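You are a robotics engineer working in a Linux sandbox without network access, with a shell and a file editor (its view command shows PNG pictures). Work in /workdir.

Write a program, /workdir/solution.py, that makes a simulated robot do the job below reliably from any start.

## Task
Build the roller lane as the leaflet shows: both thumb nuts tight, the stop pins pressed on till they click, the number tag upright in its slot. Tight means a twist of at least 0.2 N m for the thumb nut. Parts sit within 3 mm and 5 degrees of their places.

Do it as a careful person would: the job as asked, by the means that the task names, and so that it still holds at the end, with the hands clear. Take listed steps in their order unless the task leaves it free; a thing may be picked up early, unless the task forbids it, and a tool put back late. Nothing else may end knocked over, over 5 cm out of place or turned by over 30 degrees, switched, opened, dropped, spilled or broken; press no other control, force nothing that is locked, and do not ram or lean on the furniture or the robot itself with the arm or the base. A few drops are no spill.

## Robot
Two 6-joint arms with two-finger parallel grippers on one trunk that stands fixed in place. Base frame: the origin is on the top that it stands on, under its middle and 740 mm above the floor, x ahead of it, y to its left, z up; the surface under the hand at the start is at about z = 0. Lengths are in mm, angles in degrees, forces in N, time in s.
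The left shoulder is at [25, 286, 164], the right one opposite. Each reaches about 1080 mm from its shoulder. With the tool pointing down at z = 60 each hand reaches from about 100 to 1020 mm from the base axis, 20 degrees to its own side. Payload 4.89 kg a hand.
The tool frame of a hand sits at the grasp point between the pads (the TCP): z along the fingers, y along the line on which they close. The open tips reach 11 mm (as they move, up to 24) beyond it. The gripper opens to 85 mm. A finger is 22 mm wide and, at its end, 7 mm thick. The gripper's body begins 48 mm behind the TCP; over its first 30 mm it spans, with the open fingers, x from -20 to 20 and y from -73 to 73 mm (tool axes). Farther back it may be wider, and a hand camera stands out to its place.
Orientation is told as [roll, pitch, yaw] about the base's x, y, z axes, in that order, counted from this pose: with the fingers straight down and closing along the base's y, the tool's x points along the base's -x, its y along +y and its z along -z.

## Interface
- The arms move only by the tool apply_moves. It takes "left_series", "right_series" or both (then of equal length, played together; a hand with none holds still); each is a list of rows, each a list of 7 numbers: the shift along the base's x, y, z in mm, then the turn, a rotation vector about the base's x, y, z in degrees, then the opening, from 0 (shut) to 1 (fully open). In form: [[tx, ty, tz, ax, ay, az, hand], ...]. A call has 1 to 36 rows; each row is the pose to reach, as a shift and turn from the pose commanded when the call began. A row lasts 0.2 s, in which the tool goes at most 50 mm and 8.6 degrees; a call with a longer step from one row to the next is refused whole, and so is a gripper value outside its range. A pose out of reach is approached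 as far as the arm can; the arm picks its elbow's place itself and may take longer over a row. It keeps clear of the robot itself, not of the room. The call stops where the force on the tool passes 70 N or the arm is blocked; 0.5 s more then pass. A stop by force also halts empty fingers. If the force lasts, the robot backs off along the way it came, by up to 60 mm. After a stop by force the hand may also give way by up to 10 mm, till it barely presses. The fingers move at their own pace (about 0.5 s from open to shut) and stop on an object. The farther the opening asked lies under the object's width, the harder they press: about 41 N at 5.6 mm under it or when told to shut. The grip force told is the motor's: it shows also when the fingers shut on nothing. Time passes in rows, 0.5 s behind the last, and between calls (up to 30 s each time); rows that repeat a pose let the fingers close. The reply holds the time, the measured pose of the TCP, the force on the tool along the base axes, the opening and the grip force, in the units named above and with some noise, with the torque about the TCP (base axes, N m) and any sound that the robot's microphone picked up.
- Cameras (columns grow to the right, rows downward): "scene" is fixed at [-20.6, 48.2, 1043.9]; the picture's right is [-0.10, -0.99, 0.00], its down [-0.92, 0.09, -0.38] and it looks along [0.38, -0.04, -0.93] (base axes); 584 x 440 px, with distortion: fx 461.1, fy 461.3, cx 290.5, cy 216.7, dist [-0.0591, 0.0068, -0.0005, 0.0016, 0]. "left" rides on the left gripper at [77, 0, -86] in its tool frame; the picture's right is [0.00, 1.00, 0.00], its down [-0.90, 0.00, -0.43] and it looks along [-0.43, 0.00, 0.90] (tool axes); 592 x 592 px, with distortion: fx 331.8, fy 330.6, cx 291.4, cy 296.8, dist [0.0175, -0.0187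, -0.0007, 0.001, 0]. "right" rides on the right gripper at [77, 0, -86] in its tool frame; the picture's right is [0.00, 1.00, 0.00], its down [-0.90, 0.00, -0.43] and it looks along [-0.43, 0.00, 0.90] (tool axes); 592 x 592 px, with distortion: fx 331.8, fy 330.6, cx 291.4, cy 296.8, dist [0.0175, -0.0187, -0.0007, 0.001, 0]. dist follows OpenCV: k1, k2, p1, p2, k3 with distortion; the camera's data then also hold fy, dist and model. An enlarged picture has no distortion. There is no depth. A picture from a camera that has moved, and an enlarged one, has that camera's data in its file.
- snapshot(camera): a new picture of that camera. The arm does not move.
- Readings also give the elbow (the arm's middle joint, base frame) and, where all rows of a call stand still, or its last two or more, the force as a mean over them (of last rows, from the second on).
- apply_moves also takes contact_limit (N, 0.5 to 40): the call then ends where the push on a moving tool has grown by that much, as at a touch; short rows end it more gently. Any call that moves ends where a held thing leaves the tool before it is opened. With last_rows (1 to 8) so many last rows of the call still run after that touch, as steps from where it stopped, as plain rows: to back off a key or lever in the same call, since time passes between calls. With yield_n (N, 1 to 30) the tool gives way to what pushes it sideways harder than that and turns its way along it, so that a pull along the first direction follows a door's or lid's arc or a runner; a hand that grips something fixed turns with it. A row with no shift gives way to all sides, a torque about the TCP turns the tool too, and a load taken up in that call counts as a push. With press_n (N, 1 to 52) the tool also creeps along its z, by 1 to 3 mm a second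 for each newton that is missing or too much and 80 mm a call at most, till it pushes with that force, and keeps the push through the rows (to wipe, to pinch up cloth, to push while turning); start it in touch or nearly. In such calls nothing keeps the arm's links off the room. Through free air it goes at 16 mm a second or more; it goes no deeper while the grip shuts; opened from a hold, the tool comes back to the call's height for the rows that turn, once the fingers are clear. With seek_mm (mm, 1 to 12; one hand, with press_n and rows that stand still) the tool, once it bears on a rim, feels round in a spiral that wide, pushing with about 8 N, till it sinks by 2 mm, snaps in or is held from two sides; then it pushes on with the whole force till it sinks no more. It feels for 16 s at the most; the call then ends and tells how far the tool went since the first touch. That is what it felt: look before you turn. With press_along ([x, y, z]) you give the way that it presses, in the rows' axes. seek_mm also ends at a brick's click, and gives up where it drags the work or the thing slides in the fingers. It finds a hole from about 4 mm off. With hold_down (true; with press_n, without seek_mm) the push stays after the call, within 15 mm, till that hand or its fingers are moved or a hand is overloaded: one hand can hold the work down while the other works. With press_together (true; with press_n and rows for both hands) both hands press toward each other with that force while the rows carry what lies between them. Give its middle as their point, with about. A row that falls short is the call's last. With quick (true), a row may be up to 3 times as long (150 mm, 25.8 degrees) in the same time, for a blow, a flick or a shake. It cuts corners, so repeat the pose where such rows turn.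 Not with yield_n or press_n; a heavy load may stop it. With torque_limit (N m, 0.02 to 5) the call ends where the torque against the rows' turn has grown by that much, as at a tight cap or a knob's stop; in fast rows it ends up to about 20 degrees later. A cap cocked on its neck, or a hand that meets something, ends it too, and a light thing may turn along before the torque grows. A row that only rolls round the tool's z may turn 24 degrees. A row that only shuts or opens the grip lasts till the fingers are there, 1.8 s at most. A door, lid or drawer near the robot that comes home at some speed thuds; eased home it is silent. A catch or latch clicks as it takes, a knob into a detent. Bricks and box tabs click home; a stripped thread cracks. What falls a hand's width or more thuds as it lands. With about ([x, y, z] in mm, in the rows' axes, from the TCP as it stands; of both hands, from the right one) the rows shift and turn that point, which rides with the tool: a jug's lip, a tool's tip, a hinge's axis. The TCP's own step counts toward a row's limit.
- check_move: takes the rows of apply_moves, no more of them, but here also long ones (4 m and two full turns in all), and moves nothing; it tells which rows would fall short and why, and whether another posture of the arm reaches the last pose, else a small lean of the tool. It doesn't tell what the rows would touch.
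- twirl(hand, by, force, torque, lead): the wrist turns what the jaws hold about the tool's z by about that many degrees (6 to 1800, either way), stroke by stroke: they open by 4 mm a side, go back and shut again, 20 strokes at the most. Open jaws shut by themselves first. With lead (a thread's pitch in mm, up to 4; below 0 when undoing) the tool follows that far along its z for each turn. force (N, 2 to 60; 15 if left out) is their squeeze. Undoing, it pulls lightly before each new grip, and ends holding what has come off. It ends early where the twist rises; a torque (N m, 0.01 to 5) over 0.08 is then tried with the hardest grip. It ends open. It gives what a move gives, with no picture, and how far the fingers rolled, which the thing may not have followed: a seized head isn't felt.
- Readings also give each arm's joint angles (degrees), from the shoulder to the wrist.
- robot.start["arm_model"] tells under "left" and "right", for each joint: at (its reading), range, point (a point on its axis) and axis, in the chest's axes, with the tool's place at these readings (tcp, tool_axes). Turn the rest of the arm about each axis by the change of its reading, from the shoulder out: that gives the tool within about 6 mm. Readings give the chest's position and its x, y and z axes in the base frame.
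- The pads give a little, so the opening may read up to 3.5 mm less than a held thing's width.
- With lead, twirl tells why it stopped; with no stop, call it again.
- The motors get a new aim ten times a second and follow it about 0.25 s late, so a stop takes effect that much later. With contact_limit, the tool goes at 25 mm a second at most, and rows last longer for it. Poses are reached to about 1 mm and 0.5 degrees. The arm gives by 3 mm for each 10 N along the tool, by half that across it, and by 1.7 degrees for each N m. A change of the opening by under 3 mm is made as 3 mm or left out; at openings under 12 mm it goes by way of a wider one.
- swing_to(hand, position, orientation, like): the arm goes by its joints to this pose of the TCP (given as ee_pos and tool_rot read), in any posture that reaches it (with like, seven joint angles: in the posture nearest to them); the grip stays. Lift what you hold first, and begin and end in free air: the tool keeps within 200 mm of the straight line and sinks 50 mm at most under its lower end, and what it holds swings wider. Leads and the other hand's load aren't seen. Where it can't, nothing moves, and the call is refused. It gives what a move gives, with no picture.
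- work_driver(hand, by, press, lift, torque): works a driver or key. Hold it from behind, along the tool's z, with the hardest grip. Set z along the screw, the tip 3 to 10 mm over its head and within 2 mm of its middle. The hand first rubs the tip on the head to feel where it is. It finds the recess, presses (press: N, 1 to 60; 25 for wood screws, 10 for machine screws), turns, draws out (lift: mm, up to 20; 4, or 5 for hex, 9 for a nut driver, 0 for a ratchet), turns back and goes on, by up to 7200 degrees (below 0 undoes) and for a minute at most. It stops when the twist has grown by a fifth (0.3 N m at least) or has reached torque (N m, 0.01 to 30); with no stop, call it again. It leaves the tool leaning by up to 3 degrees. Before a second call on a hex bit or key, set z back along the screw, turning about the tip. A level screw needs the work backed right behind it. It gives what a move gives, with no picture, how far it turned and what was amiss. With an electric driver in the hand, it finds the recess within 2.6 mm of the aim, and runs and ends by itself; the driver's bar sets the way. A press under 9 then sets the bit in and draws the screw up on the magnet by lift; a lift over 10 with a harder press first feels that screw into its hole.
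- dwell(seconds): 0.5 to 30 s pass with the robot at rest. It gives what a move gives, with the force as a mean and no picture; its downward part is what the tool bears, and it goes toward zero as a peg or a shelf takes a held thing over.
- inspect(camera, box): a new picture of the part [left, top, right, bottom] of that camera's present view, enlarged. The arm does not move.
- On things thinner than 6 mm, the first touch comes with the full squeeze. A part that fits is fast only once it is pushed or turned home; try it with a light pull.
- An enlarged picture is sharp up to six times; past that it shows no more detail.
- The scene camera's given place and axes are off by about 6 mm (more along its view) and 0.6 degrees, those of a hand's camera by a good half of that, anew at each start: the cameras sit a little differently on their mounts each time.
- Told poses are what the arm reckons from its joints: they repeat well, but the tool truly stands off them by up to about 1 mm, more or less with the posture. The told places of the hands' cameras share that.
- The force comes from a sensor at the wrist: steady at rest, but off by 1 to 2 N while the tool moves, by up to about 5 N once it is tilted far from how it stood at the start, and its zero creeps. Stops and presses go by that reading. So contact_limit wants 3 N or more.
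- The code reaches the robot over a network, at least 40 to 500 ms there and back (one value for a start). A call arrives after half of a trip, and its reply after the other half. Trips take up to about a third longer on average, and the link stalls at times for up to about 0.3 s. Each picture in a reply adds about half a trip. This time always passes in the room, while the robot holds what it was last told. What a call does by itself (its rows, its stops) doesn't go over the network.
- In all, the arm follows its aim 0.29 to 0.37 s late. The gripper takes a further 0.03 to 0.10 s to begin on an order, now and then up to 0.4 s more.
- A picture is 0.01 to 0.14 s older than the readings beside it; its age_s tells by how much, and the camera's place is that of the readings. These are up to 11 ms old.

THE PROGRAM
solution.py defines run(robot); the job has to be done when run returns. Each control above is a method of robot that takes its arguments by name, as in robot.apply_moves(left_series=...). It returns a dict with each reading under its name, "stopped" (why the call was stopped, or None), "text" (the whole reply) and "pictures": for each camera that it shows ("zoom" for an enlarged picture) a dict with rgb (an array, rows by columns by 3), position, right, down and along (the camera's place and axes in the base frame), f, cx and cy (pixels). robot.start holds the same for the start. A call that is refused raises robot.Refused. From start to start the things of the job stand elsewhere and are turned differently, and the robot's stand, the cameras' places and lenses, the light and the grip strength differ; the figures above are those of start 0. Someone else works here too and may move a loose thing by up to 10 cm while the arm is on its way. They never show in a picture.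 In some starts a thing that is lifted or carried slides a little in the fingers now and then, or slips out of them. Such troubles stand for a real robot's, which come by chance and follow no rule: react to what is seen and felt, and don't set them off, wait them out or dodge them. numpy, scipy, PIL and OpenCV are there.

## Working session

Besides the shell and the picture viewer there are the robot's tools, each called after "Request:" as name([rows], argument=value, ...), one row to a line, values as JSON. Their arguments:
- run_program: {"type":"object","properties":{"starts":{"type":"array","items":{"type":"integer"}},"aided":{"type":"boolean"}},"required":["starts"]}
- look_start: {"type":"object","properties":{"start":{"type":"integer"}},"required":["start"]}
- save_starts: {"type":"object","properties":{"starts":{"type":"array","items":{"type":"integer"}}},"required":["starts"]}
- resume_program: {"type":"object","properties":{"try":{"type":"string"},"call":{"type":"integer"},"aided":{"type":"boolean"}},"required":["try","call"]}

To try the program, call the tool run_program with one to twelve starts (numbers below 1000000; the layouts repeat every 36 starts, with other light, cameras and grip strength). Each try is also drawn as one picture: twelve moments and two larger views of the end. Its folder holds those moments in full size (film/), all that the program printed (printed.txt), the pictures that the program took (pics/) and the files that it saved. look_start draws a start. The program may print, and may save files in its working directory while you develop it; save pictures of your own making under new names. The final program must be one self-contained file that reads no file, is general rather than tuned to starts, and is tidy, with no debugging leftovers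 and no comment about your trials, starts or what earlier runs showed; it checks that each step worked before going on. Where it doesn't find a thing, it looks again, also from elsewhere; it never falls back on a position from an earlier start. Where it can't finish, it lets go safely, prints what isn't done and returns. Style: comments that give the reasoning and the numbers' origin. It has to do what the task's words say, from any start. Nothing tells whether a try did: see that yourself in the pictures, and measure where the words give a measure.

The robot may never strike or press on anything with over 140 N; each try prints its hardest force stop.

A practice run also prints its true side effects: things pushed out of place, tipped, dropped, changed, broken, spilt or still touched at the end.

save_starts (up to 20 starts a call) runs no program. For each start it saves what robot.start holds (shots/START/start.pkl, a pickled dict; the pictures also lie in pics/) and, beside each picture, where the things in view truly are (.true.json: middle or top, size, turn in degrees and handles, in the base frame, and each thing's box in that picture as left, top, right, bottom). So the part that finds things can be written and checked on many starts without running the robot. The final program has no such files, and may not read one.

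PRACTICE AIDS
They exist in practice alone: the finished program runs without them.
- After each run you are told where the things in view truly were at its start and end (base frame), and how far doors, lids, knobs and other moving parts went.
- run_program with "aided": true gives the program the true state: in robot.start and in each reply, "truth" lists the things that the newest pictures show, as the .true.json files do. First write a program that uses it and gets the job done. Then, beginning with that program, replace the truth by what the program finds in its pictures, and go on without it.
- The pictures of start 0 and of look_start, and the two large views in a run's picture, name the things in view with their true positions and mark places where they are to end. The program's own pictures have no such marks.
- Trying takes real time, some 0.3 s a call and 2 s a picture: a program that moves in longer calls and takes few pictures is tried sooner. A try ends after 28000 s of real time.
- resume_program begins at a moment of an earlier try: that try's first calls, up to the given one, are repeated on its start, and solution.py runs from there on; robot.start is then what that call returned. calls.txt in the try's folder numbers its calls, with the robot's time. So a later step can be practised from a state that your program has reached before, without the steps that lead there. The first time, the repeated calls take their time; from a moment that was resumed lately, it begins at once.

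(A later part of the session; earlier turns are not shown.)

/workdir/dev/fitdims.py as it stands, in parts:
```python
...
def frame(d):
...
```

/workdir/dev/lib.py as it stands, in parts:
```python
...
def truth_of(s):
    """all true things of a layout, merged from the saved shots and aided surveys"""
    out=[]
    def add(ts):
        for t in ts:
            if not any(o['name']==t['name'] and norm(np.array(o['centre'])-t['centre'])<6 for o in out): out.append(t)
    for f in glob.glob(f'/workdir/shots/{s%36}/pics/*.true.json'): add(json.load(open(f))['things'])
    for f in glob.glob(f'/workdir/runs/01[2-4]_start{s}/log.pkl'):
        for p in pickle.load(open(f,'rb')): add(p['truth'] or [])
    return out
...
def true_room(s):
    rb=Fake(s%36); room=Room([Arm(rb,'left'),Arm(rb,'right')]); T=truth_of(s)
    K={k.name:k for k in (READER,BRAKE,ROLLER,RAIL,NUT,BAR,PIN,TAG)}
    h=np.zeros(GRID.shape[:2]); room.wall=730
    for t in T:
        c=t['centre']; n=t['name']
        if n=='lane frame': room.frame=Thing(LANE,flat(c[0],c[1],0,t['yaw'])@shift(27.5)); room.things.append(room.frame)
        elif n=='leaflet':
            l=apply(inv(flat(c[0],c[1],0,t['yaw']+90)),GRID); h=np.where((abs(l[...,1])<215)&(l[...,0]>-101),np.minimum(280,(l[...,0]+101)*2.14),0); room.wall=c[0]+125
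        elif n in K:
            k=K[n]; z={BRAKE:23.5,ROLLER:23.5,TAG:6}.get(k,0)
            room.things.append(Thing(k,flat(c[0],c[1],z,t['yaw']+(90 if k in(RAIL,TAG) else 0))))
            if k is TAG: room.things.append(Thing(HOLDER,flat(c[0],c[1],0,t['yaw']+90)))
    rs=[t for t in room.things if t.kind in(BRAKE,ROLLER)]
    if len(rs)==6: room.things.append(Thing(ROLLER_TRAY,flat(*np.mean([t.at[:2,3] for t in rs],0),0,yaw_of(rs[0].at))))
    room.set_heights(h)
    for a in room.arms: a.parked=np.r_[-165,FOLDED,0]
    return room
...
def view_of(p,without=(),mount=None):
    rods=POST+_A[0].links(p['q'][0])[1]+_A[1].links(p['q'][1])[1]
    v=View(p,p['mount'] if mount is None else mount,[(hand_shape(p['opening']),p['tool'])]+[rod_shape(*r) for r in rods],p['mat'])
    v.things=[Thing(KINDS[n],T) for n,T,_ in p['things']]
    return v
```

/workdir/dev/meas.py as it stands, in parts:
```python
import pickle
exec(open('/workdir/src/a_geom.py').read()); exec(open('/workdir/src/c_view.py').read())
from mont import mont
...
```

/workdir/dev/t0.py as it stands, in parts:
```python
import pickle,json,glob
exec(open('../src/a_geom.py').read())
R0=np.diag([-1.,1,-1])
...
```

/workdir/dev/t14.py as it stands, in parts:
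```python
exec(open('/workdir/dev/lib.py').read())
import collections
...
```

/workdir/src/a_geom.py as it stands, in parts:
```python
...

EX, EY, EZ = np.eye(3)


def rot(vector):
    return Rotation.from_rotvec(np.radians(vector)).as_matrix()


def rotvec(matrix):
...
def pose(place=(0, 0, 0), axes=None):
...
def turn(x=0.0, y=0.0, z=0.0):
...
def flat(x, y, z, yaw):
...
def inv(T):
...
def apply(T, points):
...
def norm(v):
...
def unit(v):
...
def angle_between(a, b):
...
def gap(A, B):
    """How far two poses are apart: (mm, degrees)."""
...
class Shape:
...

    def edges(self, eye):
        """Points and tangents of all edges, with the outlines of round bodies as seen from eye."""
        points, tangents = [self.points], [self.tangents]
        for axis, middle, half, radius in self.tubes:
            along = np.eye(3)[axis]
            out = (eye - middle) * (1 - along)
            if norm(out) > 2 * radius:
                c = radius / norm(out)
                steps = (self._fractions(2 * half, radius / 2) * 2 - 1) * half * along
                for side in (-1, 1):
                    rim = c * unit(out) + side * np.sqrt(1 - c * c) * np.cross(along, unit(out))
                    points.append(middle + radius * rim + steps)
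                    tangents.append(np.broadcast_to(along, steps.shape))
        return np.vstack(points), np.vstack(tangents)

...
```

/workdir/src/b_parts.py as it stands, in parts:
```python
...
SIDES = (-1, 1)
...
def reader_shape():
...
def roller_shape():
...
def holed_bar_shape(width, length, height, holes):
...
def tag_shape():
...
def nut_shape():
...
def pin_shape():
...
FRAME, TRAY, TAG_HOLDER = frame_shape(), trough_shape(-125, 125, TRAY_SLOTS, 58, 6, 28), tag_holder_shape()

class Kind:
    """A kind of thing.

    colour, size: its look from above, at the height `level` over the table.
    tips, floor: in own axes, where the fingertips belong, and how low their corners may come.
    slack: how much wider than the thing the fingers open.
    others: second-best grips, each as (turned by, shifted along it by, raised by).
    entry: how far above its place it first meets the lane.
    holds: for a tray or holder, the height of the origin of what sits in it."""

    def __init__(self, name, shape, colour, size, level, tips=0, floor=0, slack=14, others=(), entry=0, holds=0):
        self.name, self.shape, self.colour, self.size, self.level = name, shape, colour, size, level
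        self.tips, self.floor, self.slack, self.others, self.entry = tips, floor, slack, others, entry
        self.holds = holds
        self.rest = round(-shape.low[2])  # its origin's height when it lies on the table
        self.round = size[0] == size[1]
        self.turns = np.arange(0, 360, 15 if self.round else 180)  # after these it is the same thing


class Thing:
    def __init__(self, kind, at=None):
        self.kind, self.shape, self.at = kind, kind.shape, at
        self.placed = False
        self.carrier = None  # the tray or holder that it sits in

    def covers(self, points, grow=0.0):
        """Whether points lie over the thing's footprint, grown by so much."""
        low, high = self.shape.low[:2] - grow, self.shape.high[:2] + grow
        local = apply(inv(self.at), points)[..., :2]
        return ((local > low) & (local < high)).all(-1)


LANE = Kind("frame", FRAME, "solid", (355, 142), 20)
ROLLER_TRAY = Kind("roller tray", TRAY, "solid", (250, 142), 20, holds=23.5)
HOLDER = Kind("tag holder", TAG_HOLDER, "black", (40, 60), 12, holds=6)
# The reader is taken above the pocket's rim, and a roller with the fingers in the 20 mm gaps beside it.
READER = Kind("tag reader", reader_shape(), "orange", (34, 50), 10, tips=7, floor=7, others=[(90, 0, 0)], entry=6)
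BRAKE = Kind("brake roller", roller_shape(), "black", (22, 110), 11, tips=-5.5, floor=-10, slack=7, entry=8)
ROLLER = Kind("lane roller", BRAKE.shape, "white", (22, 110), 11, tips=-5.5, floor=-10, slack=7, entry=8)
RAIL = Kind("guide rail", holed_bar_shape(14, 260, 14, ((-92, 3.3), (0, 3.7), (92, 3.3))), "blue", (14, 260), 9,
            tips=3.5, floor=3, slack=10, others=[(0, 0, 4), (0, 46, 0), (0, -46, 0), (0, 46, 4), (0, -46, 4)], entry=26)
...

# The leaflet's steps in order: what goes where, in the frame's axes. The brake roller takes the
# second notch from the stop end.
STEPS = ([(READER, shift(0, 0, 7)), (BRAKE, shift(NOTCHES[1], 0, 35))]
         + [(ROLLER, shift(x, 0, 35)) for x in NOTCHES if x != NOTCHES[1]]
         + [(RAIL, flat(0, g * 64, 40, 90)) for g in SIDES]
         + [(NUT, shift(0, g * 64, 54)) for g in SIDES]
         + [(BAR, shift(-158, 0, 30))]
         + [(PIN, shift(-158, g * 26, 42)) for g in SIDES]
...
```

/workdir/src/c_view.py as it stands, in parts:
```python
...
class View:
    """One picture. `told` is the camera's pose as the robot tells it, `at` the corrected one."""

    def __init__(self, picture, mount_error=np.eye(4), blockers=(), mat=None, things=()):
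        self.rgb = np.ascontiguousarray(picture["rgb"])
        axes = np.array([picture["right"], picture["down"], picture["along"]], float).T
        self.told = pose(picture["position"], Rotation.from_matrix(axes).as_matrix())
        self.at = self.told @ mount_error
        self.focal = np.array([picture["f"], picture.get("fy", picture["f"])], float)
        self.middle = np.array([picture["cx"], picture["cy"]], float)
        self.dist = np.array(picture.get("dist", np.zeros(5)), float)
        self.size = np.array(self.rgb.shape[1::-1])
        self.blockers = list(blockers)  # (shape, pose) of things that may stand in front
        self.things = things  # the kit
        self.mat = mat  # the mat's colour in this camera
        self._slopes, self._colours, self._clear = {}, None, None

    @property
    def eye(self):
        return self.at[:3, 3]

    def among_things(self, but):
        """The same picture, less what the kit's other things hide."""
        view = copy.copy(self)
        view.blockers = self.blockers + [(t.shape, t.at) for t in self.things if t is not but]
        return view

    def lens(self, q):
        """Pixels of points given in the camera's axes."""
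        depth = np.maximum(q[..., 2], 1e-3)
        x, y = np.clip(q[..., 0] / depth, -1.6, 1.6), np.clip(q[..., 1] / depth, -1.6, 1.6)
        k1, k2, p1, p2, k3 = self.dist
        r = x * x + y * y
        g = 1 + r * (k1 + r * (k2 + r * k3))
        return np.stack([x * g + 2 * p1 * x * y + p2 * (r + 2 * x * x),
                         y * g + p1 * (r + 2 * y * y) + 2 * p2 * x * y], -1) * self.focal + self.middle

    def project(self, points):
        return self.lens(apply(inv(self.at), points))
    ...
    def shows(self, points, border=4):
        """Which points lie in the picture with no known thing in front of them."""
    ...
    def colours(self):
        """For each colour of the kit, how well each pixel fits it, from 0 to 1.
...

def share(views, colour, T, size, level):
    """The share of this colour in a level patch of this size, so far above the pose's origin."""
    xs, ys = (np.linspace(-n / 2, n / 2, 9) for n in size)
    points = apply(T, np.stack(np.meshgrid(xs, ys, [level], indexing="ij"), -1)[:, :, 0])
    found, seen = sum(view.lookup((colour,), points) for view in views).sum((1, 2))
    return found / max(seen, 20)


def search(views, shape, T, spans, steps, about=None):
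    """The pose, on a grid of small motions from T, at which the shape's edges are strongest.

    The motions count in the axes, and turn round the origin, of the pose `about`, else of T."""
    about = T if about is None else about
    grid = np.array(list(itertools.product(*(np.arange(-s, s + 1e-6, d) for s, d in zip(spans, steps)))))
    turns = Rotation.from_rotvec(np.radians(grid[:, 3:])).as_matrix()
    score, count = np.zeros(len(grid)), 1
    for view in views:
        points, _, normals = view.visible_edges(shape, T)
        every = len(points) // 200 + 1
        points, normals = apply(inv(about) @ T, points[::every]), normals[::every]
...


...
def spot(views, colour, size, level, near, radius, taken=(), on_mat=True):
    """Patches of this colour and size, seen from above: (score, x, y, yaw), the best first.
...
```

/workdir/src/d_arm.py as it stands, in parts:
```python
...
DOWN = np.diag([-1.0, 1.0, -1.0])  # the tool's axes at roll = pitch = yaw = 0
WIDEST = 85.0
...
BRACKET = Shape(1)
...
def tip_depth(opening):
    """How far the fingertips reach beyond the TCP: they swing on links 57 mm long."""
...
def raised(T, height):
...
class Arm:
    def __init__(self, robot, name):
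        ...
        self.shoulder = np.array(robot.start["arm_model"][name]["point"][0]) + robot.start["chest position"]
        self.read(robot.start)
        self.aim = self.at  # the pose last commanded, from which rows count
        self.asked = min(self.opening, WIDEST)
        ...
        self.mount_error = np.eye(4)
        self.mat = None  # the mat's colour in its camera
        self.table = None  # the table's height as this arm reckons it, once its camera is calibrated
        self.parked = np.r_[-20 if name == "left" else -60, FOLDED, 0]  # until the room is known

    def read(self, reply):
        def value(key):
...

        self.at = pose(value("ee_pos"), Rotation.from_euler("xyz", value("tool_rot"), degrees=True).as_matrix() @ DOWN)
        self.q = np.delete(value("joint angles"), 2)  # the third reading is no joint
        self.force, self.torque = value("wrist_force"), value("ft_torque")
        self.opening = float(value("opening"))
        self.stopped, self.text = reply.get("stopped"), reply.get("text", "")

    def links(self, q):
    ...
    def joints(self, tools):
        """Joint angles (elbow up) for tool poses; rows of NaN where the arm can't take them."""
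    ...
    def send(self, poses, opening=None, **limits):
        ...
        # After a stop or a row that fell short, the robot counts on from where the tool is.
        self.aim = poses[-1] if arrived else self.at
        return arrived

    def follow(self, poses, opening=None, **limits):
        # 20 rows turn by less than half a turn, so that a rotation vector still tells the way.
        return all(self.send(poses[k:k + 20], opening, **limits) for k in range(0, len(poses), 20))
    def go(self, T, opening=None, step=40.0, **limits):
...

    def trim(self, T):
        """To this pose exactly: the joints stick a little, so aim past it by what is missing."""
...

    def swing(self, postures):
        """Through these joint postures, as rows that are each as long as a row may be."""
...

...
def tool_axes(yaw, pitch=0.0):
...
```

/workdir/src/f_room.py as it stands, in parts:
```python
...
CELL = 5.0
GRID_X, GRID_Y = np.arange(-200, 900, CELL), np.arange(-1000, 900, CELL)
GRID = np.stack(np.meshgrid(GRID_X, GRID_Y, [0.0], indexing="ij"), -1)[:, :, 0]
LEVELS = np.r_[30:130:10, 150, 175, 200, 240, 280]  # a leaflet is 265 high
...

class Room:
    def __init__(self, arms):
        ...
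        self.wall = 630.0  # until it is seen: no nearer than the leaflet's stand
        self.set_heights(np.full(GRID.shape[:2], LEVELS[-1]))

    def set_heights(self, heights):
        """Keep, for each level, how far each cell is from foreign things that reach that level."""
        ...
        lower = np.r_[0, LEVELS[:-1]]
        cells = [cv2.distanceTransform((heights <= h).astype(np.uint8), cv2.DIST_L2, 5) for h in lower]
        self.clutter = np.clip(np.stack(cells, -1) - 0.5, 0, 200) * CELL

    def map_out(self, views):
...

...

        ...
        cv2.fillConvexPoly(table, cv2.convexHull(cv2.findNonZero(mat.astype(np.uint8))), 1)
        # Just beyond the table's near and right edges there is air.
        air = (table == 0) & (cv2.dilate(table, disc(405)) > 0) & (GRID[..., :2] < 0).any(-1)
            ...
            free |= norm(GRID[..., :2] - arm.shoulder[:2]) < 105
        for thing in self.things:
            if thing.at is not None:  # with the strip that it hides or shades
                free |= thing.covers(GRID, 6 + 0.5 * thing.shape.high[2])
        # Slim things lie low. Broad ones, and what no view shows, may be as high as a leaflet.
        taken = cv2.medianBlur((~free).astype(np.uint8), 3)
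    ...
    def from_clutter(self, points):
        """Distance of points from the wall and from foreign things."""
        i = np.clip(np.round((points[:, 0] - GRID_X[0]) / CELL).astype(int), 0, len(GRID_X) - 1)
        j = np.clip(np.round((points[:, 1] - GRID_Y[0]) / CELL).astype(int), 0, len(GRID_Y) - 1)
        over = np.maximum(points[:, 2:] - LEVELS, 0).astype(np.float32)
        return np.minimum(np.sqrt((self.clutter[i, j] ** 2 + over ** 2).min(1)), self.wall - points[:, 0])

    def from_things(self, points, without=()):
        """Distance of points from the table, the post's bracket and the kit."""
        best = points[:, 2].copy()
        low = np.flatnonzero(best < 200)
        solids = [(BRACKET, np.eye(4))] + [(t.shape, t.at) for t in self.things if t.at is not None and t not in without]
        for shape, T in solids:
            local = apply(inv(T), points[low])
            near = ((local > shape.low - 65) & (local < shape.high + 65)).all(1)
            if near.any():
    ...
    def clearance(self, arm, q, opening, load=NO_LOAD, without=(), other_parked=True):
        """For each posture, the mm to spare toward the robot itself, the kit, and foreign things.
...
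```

```bash
cd /workdir && cp -r src tmp/src_v1 && python3 - <<'EOF'
def sub(p,a,b,cnt=1):
    s=open(p).read(); assert s.count(a)>=1,(p,a); open(p,'w').write(s.replace(a,b) if cnt==0 else s.replace(a,b,cnt))
def between(p,a,b,new):
    s=open(p).read(); i=s.index(a); j=s.index(b,i) if b else len(s); open(p,'w').write(s[:i]+new+s[j:])

# ---- geometry
p='src/a_geom.py'
sub(p,'''EX, EY, EZ = np.eye(3)

''','''EX, EY, EZ = np.eye(3)


class Trouble(Exception):
    """Something didn't work out; the message tells what was seen or felt."""

''')
sub(p,'''    def edges(self, eye):''','''    @property
    def middle(self):
        return (self.low + self.high) / 2

    def lowest(self, up):
        """The height of the lowest point, with this direction upward."""
        return min([np.minimum(low * up, high * up).sum() for low, high in self.boxes]
                   + [middle @ up - half * abs(up[axis]) - radius * np.sqrt(max(1 - up[axis] ** 2, 0))
                      for axis, middle, half, radius in self.drums])

    def extent(self, direction):
        return -self.lowest(direction) - self.lowest(-direction)

    def edges(self, eye):''')

# ---- parts
p='src/b_parts.py'
between(p,'class Kind:','# The leaflet\'s steps','''class Kind:
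    """A kind of thing.

    colour, size: its look from above, at the height `level` over the table.
    tips, floor: in own axes, where the fingertips belong, and how low their corners may come.
    slack: how much wider than the thing the fingers open.
    others: second-best grips, each as (turned by, shifted along it by, raised by).
    entry: how far above its place it first meets the lane.
    falls: the other ways in which it can come to rest, as rotation vectors.
    holds: for a tray or holder, the height of the origin of what sits in it."""

    def __init__(self, name, shape, colour, size, level, tips=0, floor=0, slack=14, others=(), entry=0, falls=(),
                 holds=0):
        self.name, self.shape, self.colour, self.size, self.level = name, shape, colour, size, level
        self.tips, self.floor, self.slack, self.others, self.entry = tips, floor, slack, others, entry
        self.holds = holds
        self.round = size[0] == size[1]
        self.turns = np.arange(0, 360, 15 if self.round else 180)  # after these it is the same thing
        # Its poses on the table, the upright one first.
        self.rests = [pose((0, 0, -shape.lowest(rot(v)[2])), rot(v)) for v in [(0, 0, 0), *falls]]

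    def rest_of(self, T):
        """The way of resting that is nearest to this pose."""
        return max(self.rests, key=lambda rest: rest[2, :3] @ T[2, :3])


class Thing:
    def __init__(self, kind, at):
        self.kind, self.shape, self.at = kind, kind.shape, at
        self.placed = False
        self.lost = False  # it isn't at `at` any more
        self.carrier = None  # the tray, holder or frame that it sits in

    @property
    def middle(self):
        return apply(self.at, self.shape.middle)

    def covers(self, points, grow=0.0):
        """Whether points lie over the thing's footprint, grown by so much."""
        local = apply(inv(self.at), points * (1, 1, 0) + self.middle * EZ)
        return ((local > self.shape.low - grow) & (local < self.shape.high + grow)).all(-1)


ON_SIDE, ON_FLANK, ON_TOP = (90, 0, 0), (0, 90, 0), (180, 0, 0)
ON_BOSS = (42, 0, 0)  # a nut leaning on the rims of its boss and its body

LANE = Kind("frame", FRAME, "solid", (355, 142), 20)
ROLLER_TRAY = Kind("roller tray", TRAY, "solid", (250, 142), 20, holds=23.5)
HOLDER = Kind("tag holder", TAG_HOLDER, "black", (40, 60), 12, holds=6)
# The reader is taken above the pocket's rim, and a roller with the fingers in the 20 mm gaps beside it.
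READER = Kind("tag reader", reader_shape(), "orange", (34, 50), 10, tips=7, floor=7, others=[(90, 0, 0)], entry=6,
              falls=[ON_SIDE, ON_FLANK])
BRAKE = Kind("brake roller", roller_shape(), "black", (22, 110), 11, tips=-5.5, floor=-10, slack=7, entry=16)
ROLLER = Kind("lane roller", BRAKE.shape, "white", (22, 110), 11, tips=-5.5, floor=-10, slack=7, entry=16)
RAIL = Kind("guide rail", holed_bar_shape(14, 260, 14, ((-92, 3.3), (0, 3.7), (92, 3.3))), "blue", (14, 260), 9,
            tips=3.5, floor=3, slack=10, others=[(0, 0, 4), (0, 46, 0), (0, -46, 0), (0, 46, 4), (0, -46, 4)],
            entry=26, falls=[ON_FLANK])
NUT = Kind("thumb nut", nut_shape(), "black", (26, 26), 10, tips=5, floor=3, entry=12, falls=[ON_BOSS, ON_SIDE, ON_TOP])
BAR = Kind("stop bar", holed_bar_shape(22, 100, 12, ((-26, 3.7), (26, 3.7))), "red", (22, 100), 8,
           tips=3, floor=2.5, slack=9, others=[(0, 36, 0), (0, -36, 0)], entry=26, falls=[ON_FLANK])
PIN = Kind("stop pin", pin_shape(), "yellow", (16, 16), 12, tips=6, floor=3, entry=14, falls=[ON_SIDE, ON_TOP])
TAG = Kind("number tag", tag_shape(), "white", (4, 40), 20, tips=22, floor=17, entry=14, falls=[ON_FLANK])

''')

# ---- views
p='src/c_view.py'
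sub(p,'''    def __init__(self, picture, mount_error=np.eye(4), blockers=(), mat=None, things=()):''','''    def __init__(self, picture, mount_error=np.eye(4), table=0.0, blockers=(), mat=None, things=()):''')
sub(p,'''pose(picture["position"], Rotation''','''pose(picture["position"] - table * EZ, Rotation''')
sub(p,'''for t in self.things if t is not but]''','''for t in self.things if t is not but and not t.lost]''')
between(p,'def share(','def search(','''def share(views, colour, shape, T):
    """The share of this colour where the pictures show the core of a shape."""
    core = np.array(list(itertools.product((-0.3, 0, 0.3), np.linspace(-0.3, 0.3, 7), (0, 0.15, 0.3))))
    points = apply(T, shape.middle + core * (shape.high - shape.low))
    pixels = [view.project(points[view.shows(points)]).round().astype(int) for view in views]
    found = np.concatenate([view.colours()[colour][p[:, 1], p[:, 0]] for view, p in zip(views, pixels)])
    return found.sum() / max(len(found), 10)


''')

# ---- arm
p='src/d_arm.py'
sub(p,'''        self.read(robot.start)
''','''        self.table = 0.0  # the table's height as the arm reckons it; all poses count from there
        self.read(robot.start)
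''')
sub(p,'''        self.mat = None  # the mat's colour in its camera
        self.table = None  # the table's height as this arm reckons it, once its camera is calibrated
''','''        self.calibrated = False
        self.mat = None  # the mat's colour in its camera
''')
sub(p,'''        self.at = pose(value("ee_pos"), Rotation.from_euler("xyz", value("tool_rot"), degrees=True).as_matrix() @ DOWN)
''','''        axes = Rotation.from_euler("xyz", value("tool_rot"), degrees=True).as_matrix() @ DOWN
        self.at = pose(value("ee_pos") - self.table * EZ, axes)
''')
sub(p,'''        self.stopped, self.text = reply.get("stopped"), reply.get("text", "")
''','''        self.stopped, self.heard = reply.get("stopped") or "", str(reply.get("heard", ""))

    def calibrate(self, mount_error, table):
        self.mount_error, self.table, self.calibrated = mount_error, table, True
        self.at, self.aim = raised(self.at, -table), raised(self.aim, -table)
''')
sub(p,'''        self.aim = poses[-1] if arrived else self.at
        return arrived
''','''        self.aim = poses[-1] if arrived else self.at
        if "left the tool" in self.stopped:
            raise Trouble("it slipped out of the fingers")
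        return arrived
''')
between(p,'    def trim(','    def swing(','''    def approach(self, T):
        """Down to exactly this pose. The joints stick a little, so the last mm go in stages, each
        aimed past its pose by what the one before fell short."""
        lag = np.eye(4)
        for height in (7, 4, 2, 0):
            if not self.go(raised(T, height) @ lag):
                return False
            lag = inv(self.at) @ self.aim
        return True

''')

# ---- room
p='src/f_room.py'
sub(p,'''        self.set_heights(np.full''','''        self.table = np.zeros(GRID.shape[:2], bool)  # the cells that lie on it
        self.set_heights(np.full''')
sub(p,'''        # Just beyond''','''        self.table = table > 0
        # Just beyond''')
sub(p,'''        for thing in self.things:
            if thing.at is not None:  # with the strip that it hides or shades
                free |= thing.covers(GRID, 6 + 0.5 * thing.shape.high[2])
''','''        for thing in self.things:  # with the strip that it hides or shades
            free |= thing.covers(GRID, 6 + 0.5 * thing.shape.high[2])
''')
sub(p,'''        i = np.clip(np.round((points[:, 0] - GRID_X[0]) / CELL).astype(int), 0, len(GRID_X) - 1)
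        j = np.clip(np.round((points[:, 1] - GRID_Y[0]) / CELL).astype(int), 0, len(GRID_Y) - 1)
        over = np.maximum(points[:, 2:] - LEVELS, 0).astype(np.float32)
        return np.minimum(np.sqrt((self.clutter[i, j] ** 2 + over ** 2).min(1)), self.wall - points[:, 0])
''','''        over = np.maximum(points[:, 2:] - LEVELS, 0).astype(np.float32)
        return np.minimum(np.sqrt((self.clutter[cells(points)] ** 2 + over ** 2).min(1)), self.wall - points[:, 0])

    def bare(self, without):
        """For each cell, how far the bare table reaches around it."""
        free = self.table & (self.heights == 0) & (norm(GRID) > 75)
        for thing in self.things:
            if thing is not without:
                free &= ~thing.covers(GRID)
        return cv2.distanceTransform(free.astype(np.uint8), cv2.DIST_L2, 5) * CELL
''')
sub(p,'''class Room:''','''def cells(points):
    """The indices of the grid's cells under these points."""
    return tuple(np.clip(np.round((points[..., k] - line[0]) / CELL).astype(int), 0, len(line) - 1)
                 for k, line in enumerate((GRID_X, GRID_Y)))


class Room:''')
sub(p,'''        cells = [cv2.distanceTransform((heights <= h).astype(np.uint8), cv2.DIST_L2, 5) for h in lower]
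        self.clutter = np.clip(np.stack(cells, -1) - 0.5, 0, 200) * CELL''','''        apart = [cv2.distanceTransform((heights <= h).astype(np.uint8), cv2.DIST_L2, 5) for h in lower]
        self.clutter = np.clip(np.stack(apart, -1) - 0.5, 0, 200) * CELL''')
sub(p,'''        solids = [(BRACKET, np.eye(4))] + [(t.shape, t.at) for t in self.things if t.at is not None and t not in without]''','''        solids = [(BRACKET, np.eye(4))] + [(t.shape, t.at) for t in self.things if t not in without]''')
EOF
cat > src/g_plan.py <<'EOF'


# ----------------------------------------------------------------------------------------------
# Choosing an arm and a grip.
# ----------------------------------------------------------------------------------------------

TILTS = (0, 10, -10, 20, -20, 30, -30, 40, -40)  # about the closing line, to reach beside the robot's own links
CRUISE = 80.0  # a carried thing's underside passes 14 mm over the studs, the highest part of the kit
# Least clearance toward the robot, the kit and foreign things. The first and last may be below
# zero, since the robot's margins are mostly smaller than allowed for and the map errs to safety.
LEAST = np.array([-15, 0, -10])
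HALF_FINGER = 11.0


class Grip:
    """A way to hold a kind of thing; `tool` is the tool's pose in the thing's own axes."""

    def __init__(self, kind, tips, axes, cost=0.0):
        self.kind, self.cost = kind, cost
        self.width = kind.shape.extent(axes[:, 1])
        self.opening = self.width + kind.slack
        self.tool = pose(tips - tip_depth(self.width) * axes[:, 2], axes)

    def load(self):
        """Balls in tool axes along the held thing."""
        low, high = self.kind.shape.low, self.kind.shape.high
        radius = min((high - low)[::2]) / 2
        ys = np.linspace(low[1] + radius, high[1] - radius, int((high[1] - low[1]) / 20) + 1)
        return np.c_[apply(inv(self.tool), [(0, y, low[2] + radius) for y in ys]), np.full(len(ys), radius)]


def grips(kind, before, after):
    """Grips, the best first, that take a thing from one way of resting to another."""
    ups, found = (before[2, :3], after[2, :3]), []
    if before is after is kind.rests[0]:
        for tilt, (spin, slide, rise) in itertools.product(TILTS, [(0, 0, 0), *kind.others]):
            height = max(kind.tips + rise, kind.floor + HALF_FINGER * abs(np.sin(np.radians(tilt))))
            cost = abs(tilt) / 10 + abs(slide) / 30 + rise / 4 + spin / 45
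            found.append(Grip(kind, (0, slide, height), tool_axes(90 + spin, tilt), cost))
        return sorted(found, key=lambda grip: grip.cost)
    # A fallen thing is turned about the closing line, by a hand that leans half that far at either end.
    closing = EX if abs(ups[0][2]) > 0.9 else unit(np.cross(ups[0], EZ))
    for lean, side in itertools.product((0, 8, -8), SIDES):
        along = rot(lean * closing) @ -unit(sum(ups))
        axes = np.c_[np.cross(side * closing, along), side * closing, along]
        tips = kind.shape.middle + 7 * along
        for up in ups:
            floor = kind.floor if up[2] > 0.99 else kind.shape.lowest(up) + 1
            tips = tips + up * max(floor + HALF_FINGER * abs(axes[:, 0] @ up) - tips @ up, 0)
        if kind.shape.extent(closing) + kind.slack < WIDEST:
            found.append(Grip(kind, tips, axes, abs(lean) / 8))
    return found


def lift_for(kind, at):
    return max(CRUISE - at[2, 3] - kind.shape.lowest(at[2, :3]), 25)


@dataclass
class Plan:
    cost: float
    arm: Arm
    thing: Thing
    grip: Grip
    start: np.ndarray  # the thing's pose where it lies, turned as the grip needs it
    end: np.ndarray  # and where it is to go
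    stroke: float = 0.0  # how far the hand can turn a nut from there
    final: bool = True  # else it only goes to another spot on the table


class Planner:
    def __init__(self, room):
        self.room = room
        self.barred = []  # (arm, tool pose) that didn't work out

    def costs(self, arm, thing, places, grip):
        """What it costs to come down on the thing at each of these poses; infinite if the hand can't."""
        heights = np.linspace(0, lift_for(thing.kind, places[0]), 4)
        q = arm.joints([raised(P @ grip.tool, h) for P in places for h in heights]).reshape(len(places), -1, 6)
        cost = np.full(len(places), np.inf)
        reached = np.ptp(q, axis=1).max(1) < 60
        for by, T in self.barred:
            if by is arm:
                reached &= [np.hypot(*gap(P @ grip.tool, T)) > 7 for P in places]
        if reached.any():
            spare = self.room.clearance(arm, q[reached].reshape(-1, 6), grip.opening, without=[thing])
            spare = spare.reshape(-1, len(heights), 3).min(1)
            cramped = np.maximum((20, 6, 8) - spare, 0) @ (1 / 8, 1 / 2, 1 / 4) + abs(q[reached, 0, 5]) / 400
            cost[reached] = np.where((spare > LEAST).all(1), cramped, np.inf)
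        return cost

    def best_turn(self, arm, thing, at, grip):
        """Of the poses that are the same to the thing, the cheapest for this grip: (cost, pose)."""
        places = [at @ turn(z=angle) for angle in (thing.kind.turns if abs(at[2, 2]) > 0.9 else [0])]
        cost = self.costs(arm, thing, places, grip)
        return cost.min(), places[cost.argmin()]

    def best_stroke(self, arm, nut, at, grip):
        """Where the hand turns a nut clockwise most freely: (cost, first pose, degrees)."""
        step, longest = 7.5, 18
        places = [at @ turn(z=-step * k) for k in range(round(360 / step) + longest)]
        cost = self.costs(arm, nut, places, grip)
        wrist = arm.joints([P @ grip.tool for P in places])[:, 5]
        cost[1:][abs(np.diff(wrist)) > 180] = np.inf  # the wrist can't pass its end
        best, k, n = min((cost[k:k + n + 1].max() + 3 * (longest / n - 1), k, n)
                         for n in range(4, longest + 1) for k in range(len(places) - longest))
        return best, places[k], n * step

    def direct(self, thing, at, target, arms):
        """The cheapest way to take the thing from `at` to the target in one grip, or None.

        arms: {arm: what using it costs}."""
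        kind, best = thing.kind, None
        upright, rest = kind.rests[0], kind.rest_of(at)
        if rest is not upright and kind is not TAG:  # only a tag can't be stood on the table first
            return None
        for grip in grips(kind, rest, upright)[:1 if kind is NUT else None]:
            for arm, extra in arms.items():
                if best and best.cost <= grip.cost + extra:
                    continue
                first, start = self.best_turn(arm, thing, at, grip)
                if first < np.inf:
                    second, *end = (self.best_stroke if kind is NUT else self.best_turn)(arm, thing, target, grip)
                    cost = first + second + grip.cost + extra
                    if cost < (best.cost if best else np.inf):
                        best = Plan(cost, arm, thing, grip, start, *end)
        return best

    def spots(self, arm, thing, grip, rest):
        """Poses on the bare table at which this arm can lay the thing down, the best first."""
        bare, shape = self.room.bare(thing), thing.shape
        outline = np.array([(x, y, z) for x in (shape.low[0], shape.high[0]) for z in (shape.low[2], shape.high[2])
                            for y in np.linspace(shape.low[1], shape.high[1], 9)])
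        middles = GRID[::8, ::8][(bare[::8, ::8] > 25) & (GRID[::8, ::8, 0] > 100)]
        # Room around it counts most, then nearness to the line on which both arms work best.
        extras = abs(middles[:, 0] - 400) / 150 + abs(middles[:, 1]) / 300 + norm(middles - thing.middle) / 400
        found = []
        for middle, extra in zip(middles, extras):
            places = [flat(*middle, yaw) @ rest for yaw in range(0, 360, 30)]
            free = np.array([bare[cells(apply(P, outline))].min() for P in places])
            cramped = np.where(free > 15, np.maximum(70 - free, 0) / 15, np.inf)
            found.append((extra + cramped.min(), places, extra + cramped))
        best = []
        for _, places, cost in sorted(found, key=lambda spot: spot[0])[:60]:
            cost = cost + self.costs(arm, thing, places, grip)
            if cost.min() < np.inf:
                best.append((cost.min(), places[cost.argmin()]))
        return [place for _, place in sorted(best, key=lambda spot: spot[0])]

    def takes(self, thing, at, arms, turning):
        """(cost, arm, grip, start, next rest) for all ways to take the thing up and, if wanted,
        turn it toward upright by a quarter turn at most."""
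        kind = thing.kind
        before = after = kind.rest_of(at)
        if turning:
            after = kind.rests[0] if before[2, 2] > -0.5 else kind.rest_of(turn(*ON_SIDE))
        found = []
        for grip, (arm, extra) in itertools.product(grips(kind, before, after), arms.items()):
            cost, start = self.best_turn(arm, thing, at, grip)
            if cost < np.inf:
                found.append((cost + grip.cost + extra, arm, grip, start, after))
        return sorted(found, key=lambda way: way[0])

    def by_table(self, thing, target, arms):
        """A move to a spot on the table from which the thing can go on, or None."""
        def leads_on(at):
            if thing.kind is TAG or at[2, 2] > 0.9:
                return self.direct(thing, at, target, arms)
            return self.takes(thing, at, arms, True)

        for turning in (False,) if thing.kind is TAG else (True, False):
            for cost, arm, grip, start, rest in self.takes(thing, thing.at, arms, turning)[:4]:
                end = next((P for P in self.spots(arm, thing, grip, rest)[:12] if leads_on(P)), None)
                if end is not None:
                    return Plan(cost, arm, thing, grip, start, end, final=False)
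        return None

    def plan(self, things, target, arms):
        """The next move that brings one of these things to the target, or nearer to it."""
        plans = [plan for plan in (self.direct(thing, thing.at, target, arms) for thing in things) if plan]
        plans = plans or [plan for plan in (self.by_table(thing, target, arms) for thing in things) if plan]
        if not plans:
            raise Trouble("no grip reaches both the part and its place")
        return min(plans, key=lambda plan: plan.cost)
EOF
cat > dev/t6.py <<'EOF'
exec(open('/workdir/dev/lib.py').read())
for s in eval(sys.argv[1]):
    room=true_room(s); P=Planner(room); out=[]; t0=time.time(); last=room.arms[0]
    for kind,goal in STEPS:
        G=room.frame.at@goal; c=[t for t in room.things if t.kind is kind and not t.placed]
        if not c: out.append(kind.name.split()[-1][:3]+'?'); continue
        for _ in range(3):
            try: p=P.plan(c,G,{a:0 if a is last else 1.5 for a in room.arms})
            except Trouble: out.append('!'+kind.name.split()[-1]); th=c[0]; break
            th=p.thing; tilt=round(angle_between(p.grip.tool[:3,2],-EZ)); last=p.arm
            out.append(p.arm.name[0].upper()+(str(tilt) if tilt else '')+('s' if p.grip.cost>tilt/10+.1 else '')+('(%.0f)'%p.cost if p.cost>7 else '')+('[%d]'%p.stroke if 0<p.stroke<135 else '')+('' if p.final else '>table'))
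            if p.final: break
            th.at=p.end
        th.at=G; th.placed=True
    print(s,' '.join(out),'%.0fs'%(time.time()-t0),flush=True)
EOF
python3 - <<'EOF'
p='/workdir/dev/lib.py'; s=open(p).read()
s=s.replace("room.set_heights(h)\n","room.set_heights(h); room.table=(GRID[...,0]>-60)&(GRID[...,0]<room.wall)&(abs(GRID[...,1])<620)\n")
s=s.replace("v=View(p,p['mount'] if mount is None else mount,[","v=View(p,p['mount'] if mount is None else mount,p.get('table0',0.0),[")
open(p,'w').write(s)
EOF
(python3 dev/t6.py "range(0,18)" > tmp/a.txt 2>&1 &) ; python3 dev/t6.py "range(18,36)" > tmp/b.txt 2>&1; sleep 20; cat tmp/a.txt tmp/b.txt
```

```text
18 L L L L L L L Ls Ls L R R R R10 R10 2s
19 L L L L L L R20 R10s Rs R[105] R Rs R R R 2s
20 L R R R R R R10 Rs Rs R R R R R R 2s
21 L R R R R R R Rs Rs R R R R R R 1s
22 L10 R10 R10 R10 R10 R10 R10 Rs Rs R R R R R R 2s
23 L10 L L L L L R10 Rs R R R R R R R 2s
24 L L L L L L L10 Ls Ls R R R R R R 2s
25 rea? L L L L L R10 Rs Rs R L L L pin? L 1s
26 R L L L L L L Ls Ls L nut? L L L10 R 1s
27 L30 L L L L L L Ls Ls R nut? R R R R 2s
28 L20 R R R R R R Rs Rs R R R R R tag? 2s
29 L R R R10 R10 R10 R10 Rs Rs R R R R R R 2s
30 L L L L L L R20 Rs Rs R nut? R R L R 1s
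31 L L L L L10 L L Ls Ls L L Rs R R R 2s
32 L R10 R R10 R10 R20 R10 Ls Ls L L L L L L 3s
33 R R R R R R R Rs Rs R R R R R R 2s
34 L R10 R R R10 R10 R10 Rs R10s nut? nut? R R pin? R 2s
35 L L L L L L L Ls Ls L L L10 R R20 R 2s
```

```bash
cd /workdir && cat tmp/a.txt; uptime; grep -n "heard" runs/016_start4/notes.txt | head -3; grep -n "press" runs/016_start*/notes.txt | cut -c1-120 | head
```

```text
 08:32:13 up  2:41,  0 users,  load average: 1.02, 0.37, 0.19
148:  [374 1090s] press -5.63 heard: snap
158:  [399 1138s] press -5.54 heard: snap
runs/016_start1/notes.txt:137:  [339 703s] press -4.2 heard: snap
runs/016_start1/notes.txt:147:  [364 744s] press -2.79 heard: snap
runs/016_start2/notes.txt:142:  [350 791s] press -4.86 heard: snap
runs/016_start2/notes.txt:154:  [390 879s] press -5.75 heard: snap
runs/016_start4/notes.txt:148:  [374 1090s] press -5.63 heard: snap
runs/016_start4/notes.txt:158:  [399 1138s] press -5.54 heard: snap
runs/016_start6/notes.txt:143:  [351 911s] press -3.48 
runs/016_start6/notes.txt:153:  [376 951s] press -4.67 heard: snap
```

```bash
cd /workdir && cat tmp/a.txt; ps aux | grep t6 | head -3
```

```text
agent     4230  0.0  0.0   4320  2600 ?        S    08:32   0:00 grep t6
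```

```bash
cd /workdir && pkill -f t6.py; timeout -s INT 40 python3 -m cProfile -s cumtime dev/t6.py "[0]" 2>&1 | head -30 | cut -c1-150
```

```text
         21738591 function calls (21720161 primitive calls) in 39.941 seconds

   Ordered by: cumulative time

   ncalls  tottime  percall  cumtime  percall filename:lineno(function)
    388/1    0.009    0.000   39.942   39.942 {built-in method builtins.exec}
        1    0.000    0.000   39.942   39.942 t6.py:1(<module>)
        1    0.000    0.000   39.195   39.195 g_plan.py:178(plan)
        1    0.000    0.000   38.120   38.120 g_plan.py:181(<genexpr>)
        1    0.003    0.003   38.120   38.120 g_plan.py:164(by_table)
     4281    0.354    0.000   36.519    0.009 g_plan.py:76(costs)
     4236    0.287    0.000   34.071    0.008 f_room.py:99(clearance)
     3981    0.070    0.000   33.296    0.008 g_plan.py:92(best_turn)
       56    0.020    0.000   32.864    0.587 g_plan.py:109(direct)
 4325/577    0.003    0.000   31.792    0.055 {built-in method builtins.next}
        5    0.000    0.000   31.790    6.358 g_plan.py:173(<genexpr>)
       53    0.000    0.000   31.789    0.600 g_plan.py:166(leads_on)
     4236    4.143    0.001   19.001    0.004 f_room.py:87(from_things)
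    47702    2.506    0.000    9.325    0.000 a_geom.py:192(distance)
    29652    0.834    0.000    9.035    0.000 f_room.py:112(spare)
  1466673    7.019    0.000    7.019    0.000 {method 'reduce' of 'numpy.ufunc' objects}
   122844    2.799    0.000    6.745    0.000 d_arm.py:63(rod_distance)
        5    0.146    0.029    5.818    1.164 g_plan.py:129(spots)
   405996    0.460    0.000    4.747    0.000 a_geom.py:61(norm)
   405996    1.791    0.000    4.224    0.000 _linalg.py:2623(norm)
   132500    1.944    0.000    2.695    0.000 _index_tricks_impl.py:344(__getitem__)
     8472    0.743    0.000    2.649    0.000 d_arm.py:113(links)
   218234    2.089    0.000    2.156    0.000 a_geom.py:57(apply)
    33978    0.605    0.000    2.005    0.000 numeric.py:1556(cross)
   199333    0.135    0.000    1.923    0.000 {method 'all' of 'numpy.ndarray' objects}
```

```bash
cd /workdir && sed -i 's/01\[2-4\]_start/01[2-3]_start/' dev/lib.py && timeout 300 python3 dev/t6.py "range(0,18)"
```

```text
0 L R R R10 R10 R10 R10 Rs Rs R R R R R R 2s
1 L L L L L10 L L Ls Ls L L L L R R 3s
2 L R R R R R10 R10 Ls Ls L L L L L L 2s
3 L L L L L L L Ls Ls L L L L10 R R 2s
4 L R10 R10 R10 R10 R10 R10 Rs L10s L L L L L L 3s
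5 L R R R R R R Rs Ls L L L L L L 2s
6 L L L L L L R10 Rs Rs R R R R R R 1s
7 L L L L L L L Ls Ls L R R R L L 1s
8 L40s(8) L L L L L L Ls Ls L L L L R10 R 2s
9 L R R R R R R Rs Rs R R R R L L 2s
10 L L L L L L L Ls Ls L L L L R R 2s
11 L10 L L L L L L Ls Ls R(7)[67] R L L R R 1s
12 L L L L L L L10 Ls Ls L L L L L L 1s
13 L L L L L L R Rs Rs R R R R R R 2s
14 L10 L L L L L L20 Ls Ls L R R R R R 2s
15 L R10 R10 R10 R10 R10 R10 Rs Rs R R R R R R 2s
16 L L10 L L L L R10 Rs Rs R[120] R R R R R 1s
17 L L10 L L L L R20 Rs Rs R R L L L10 R 2s
```

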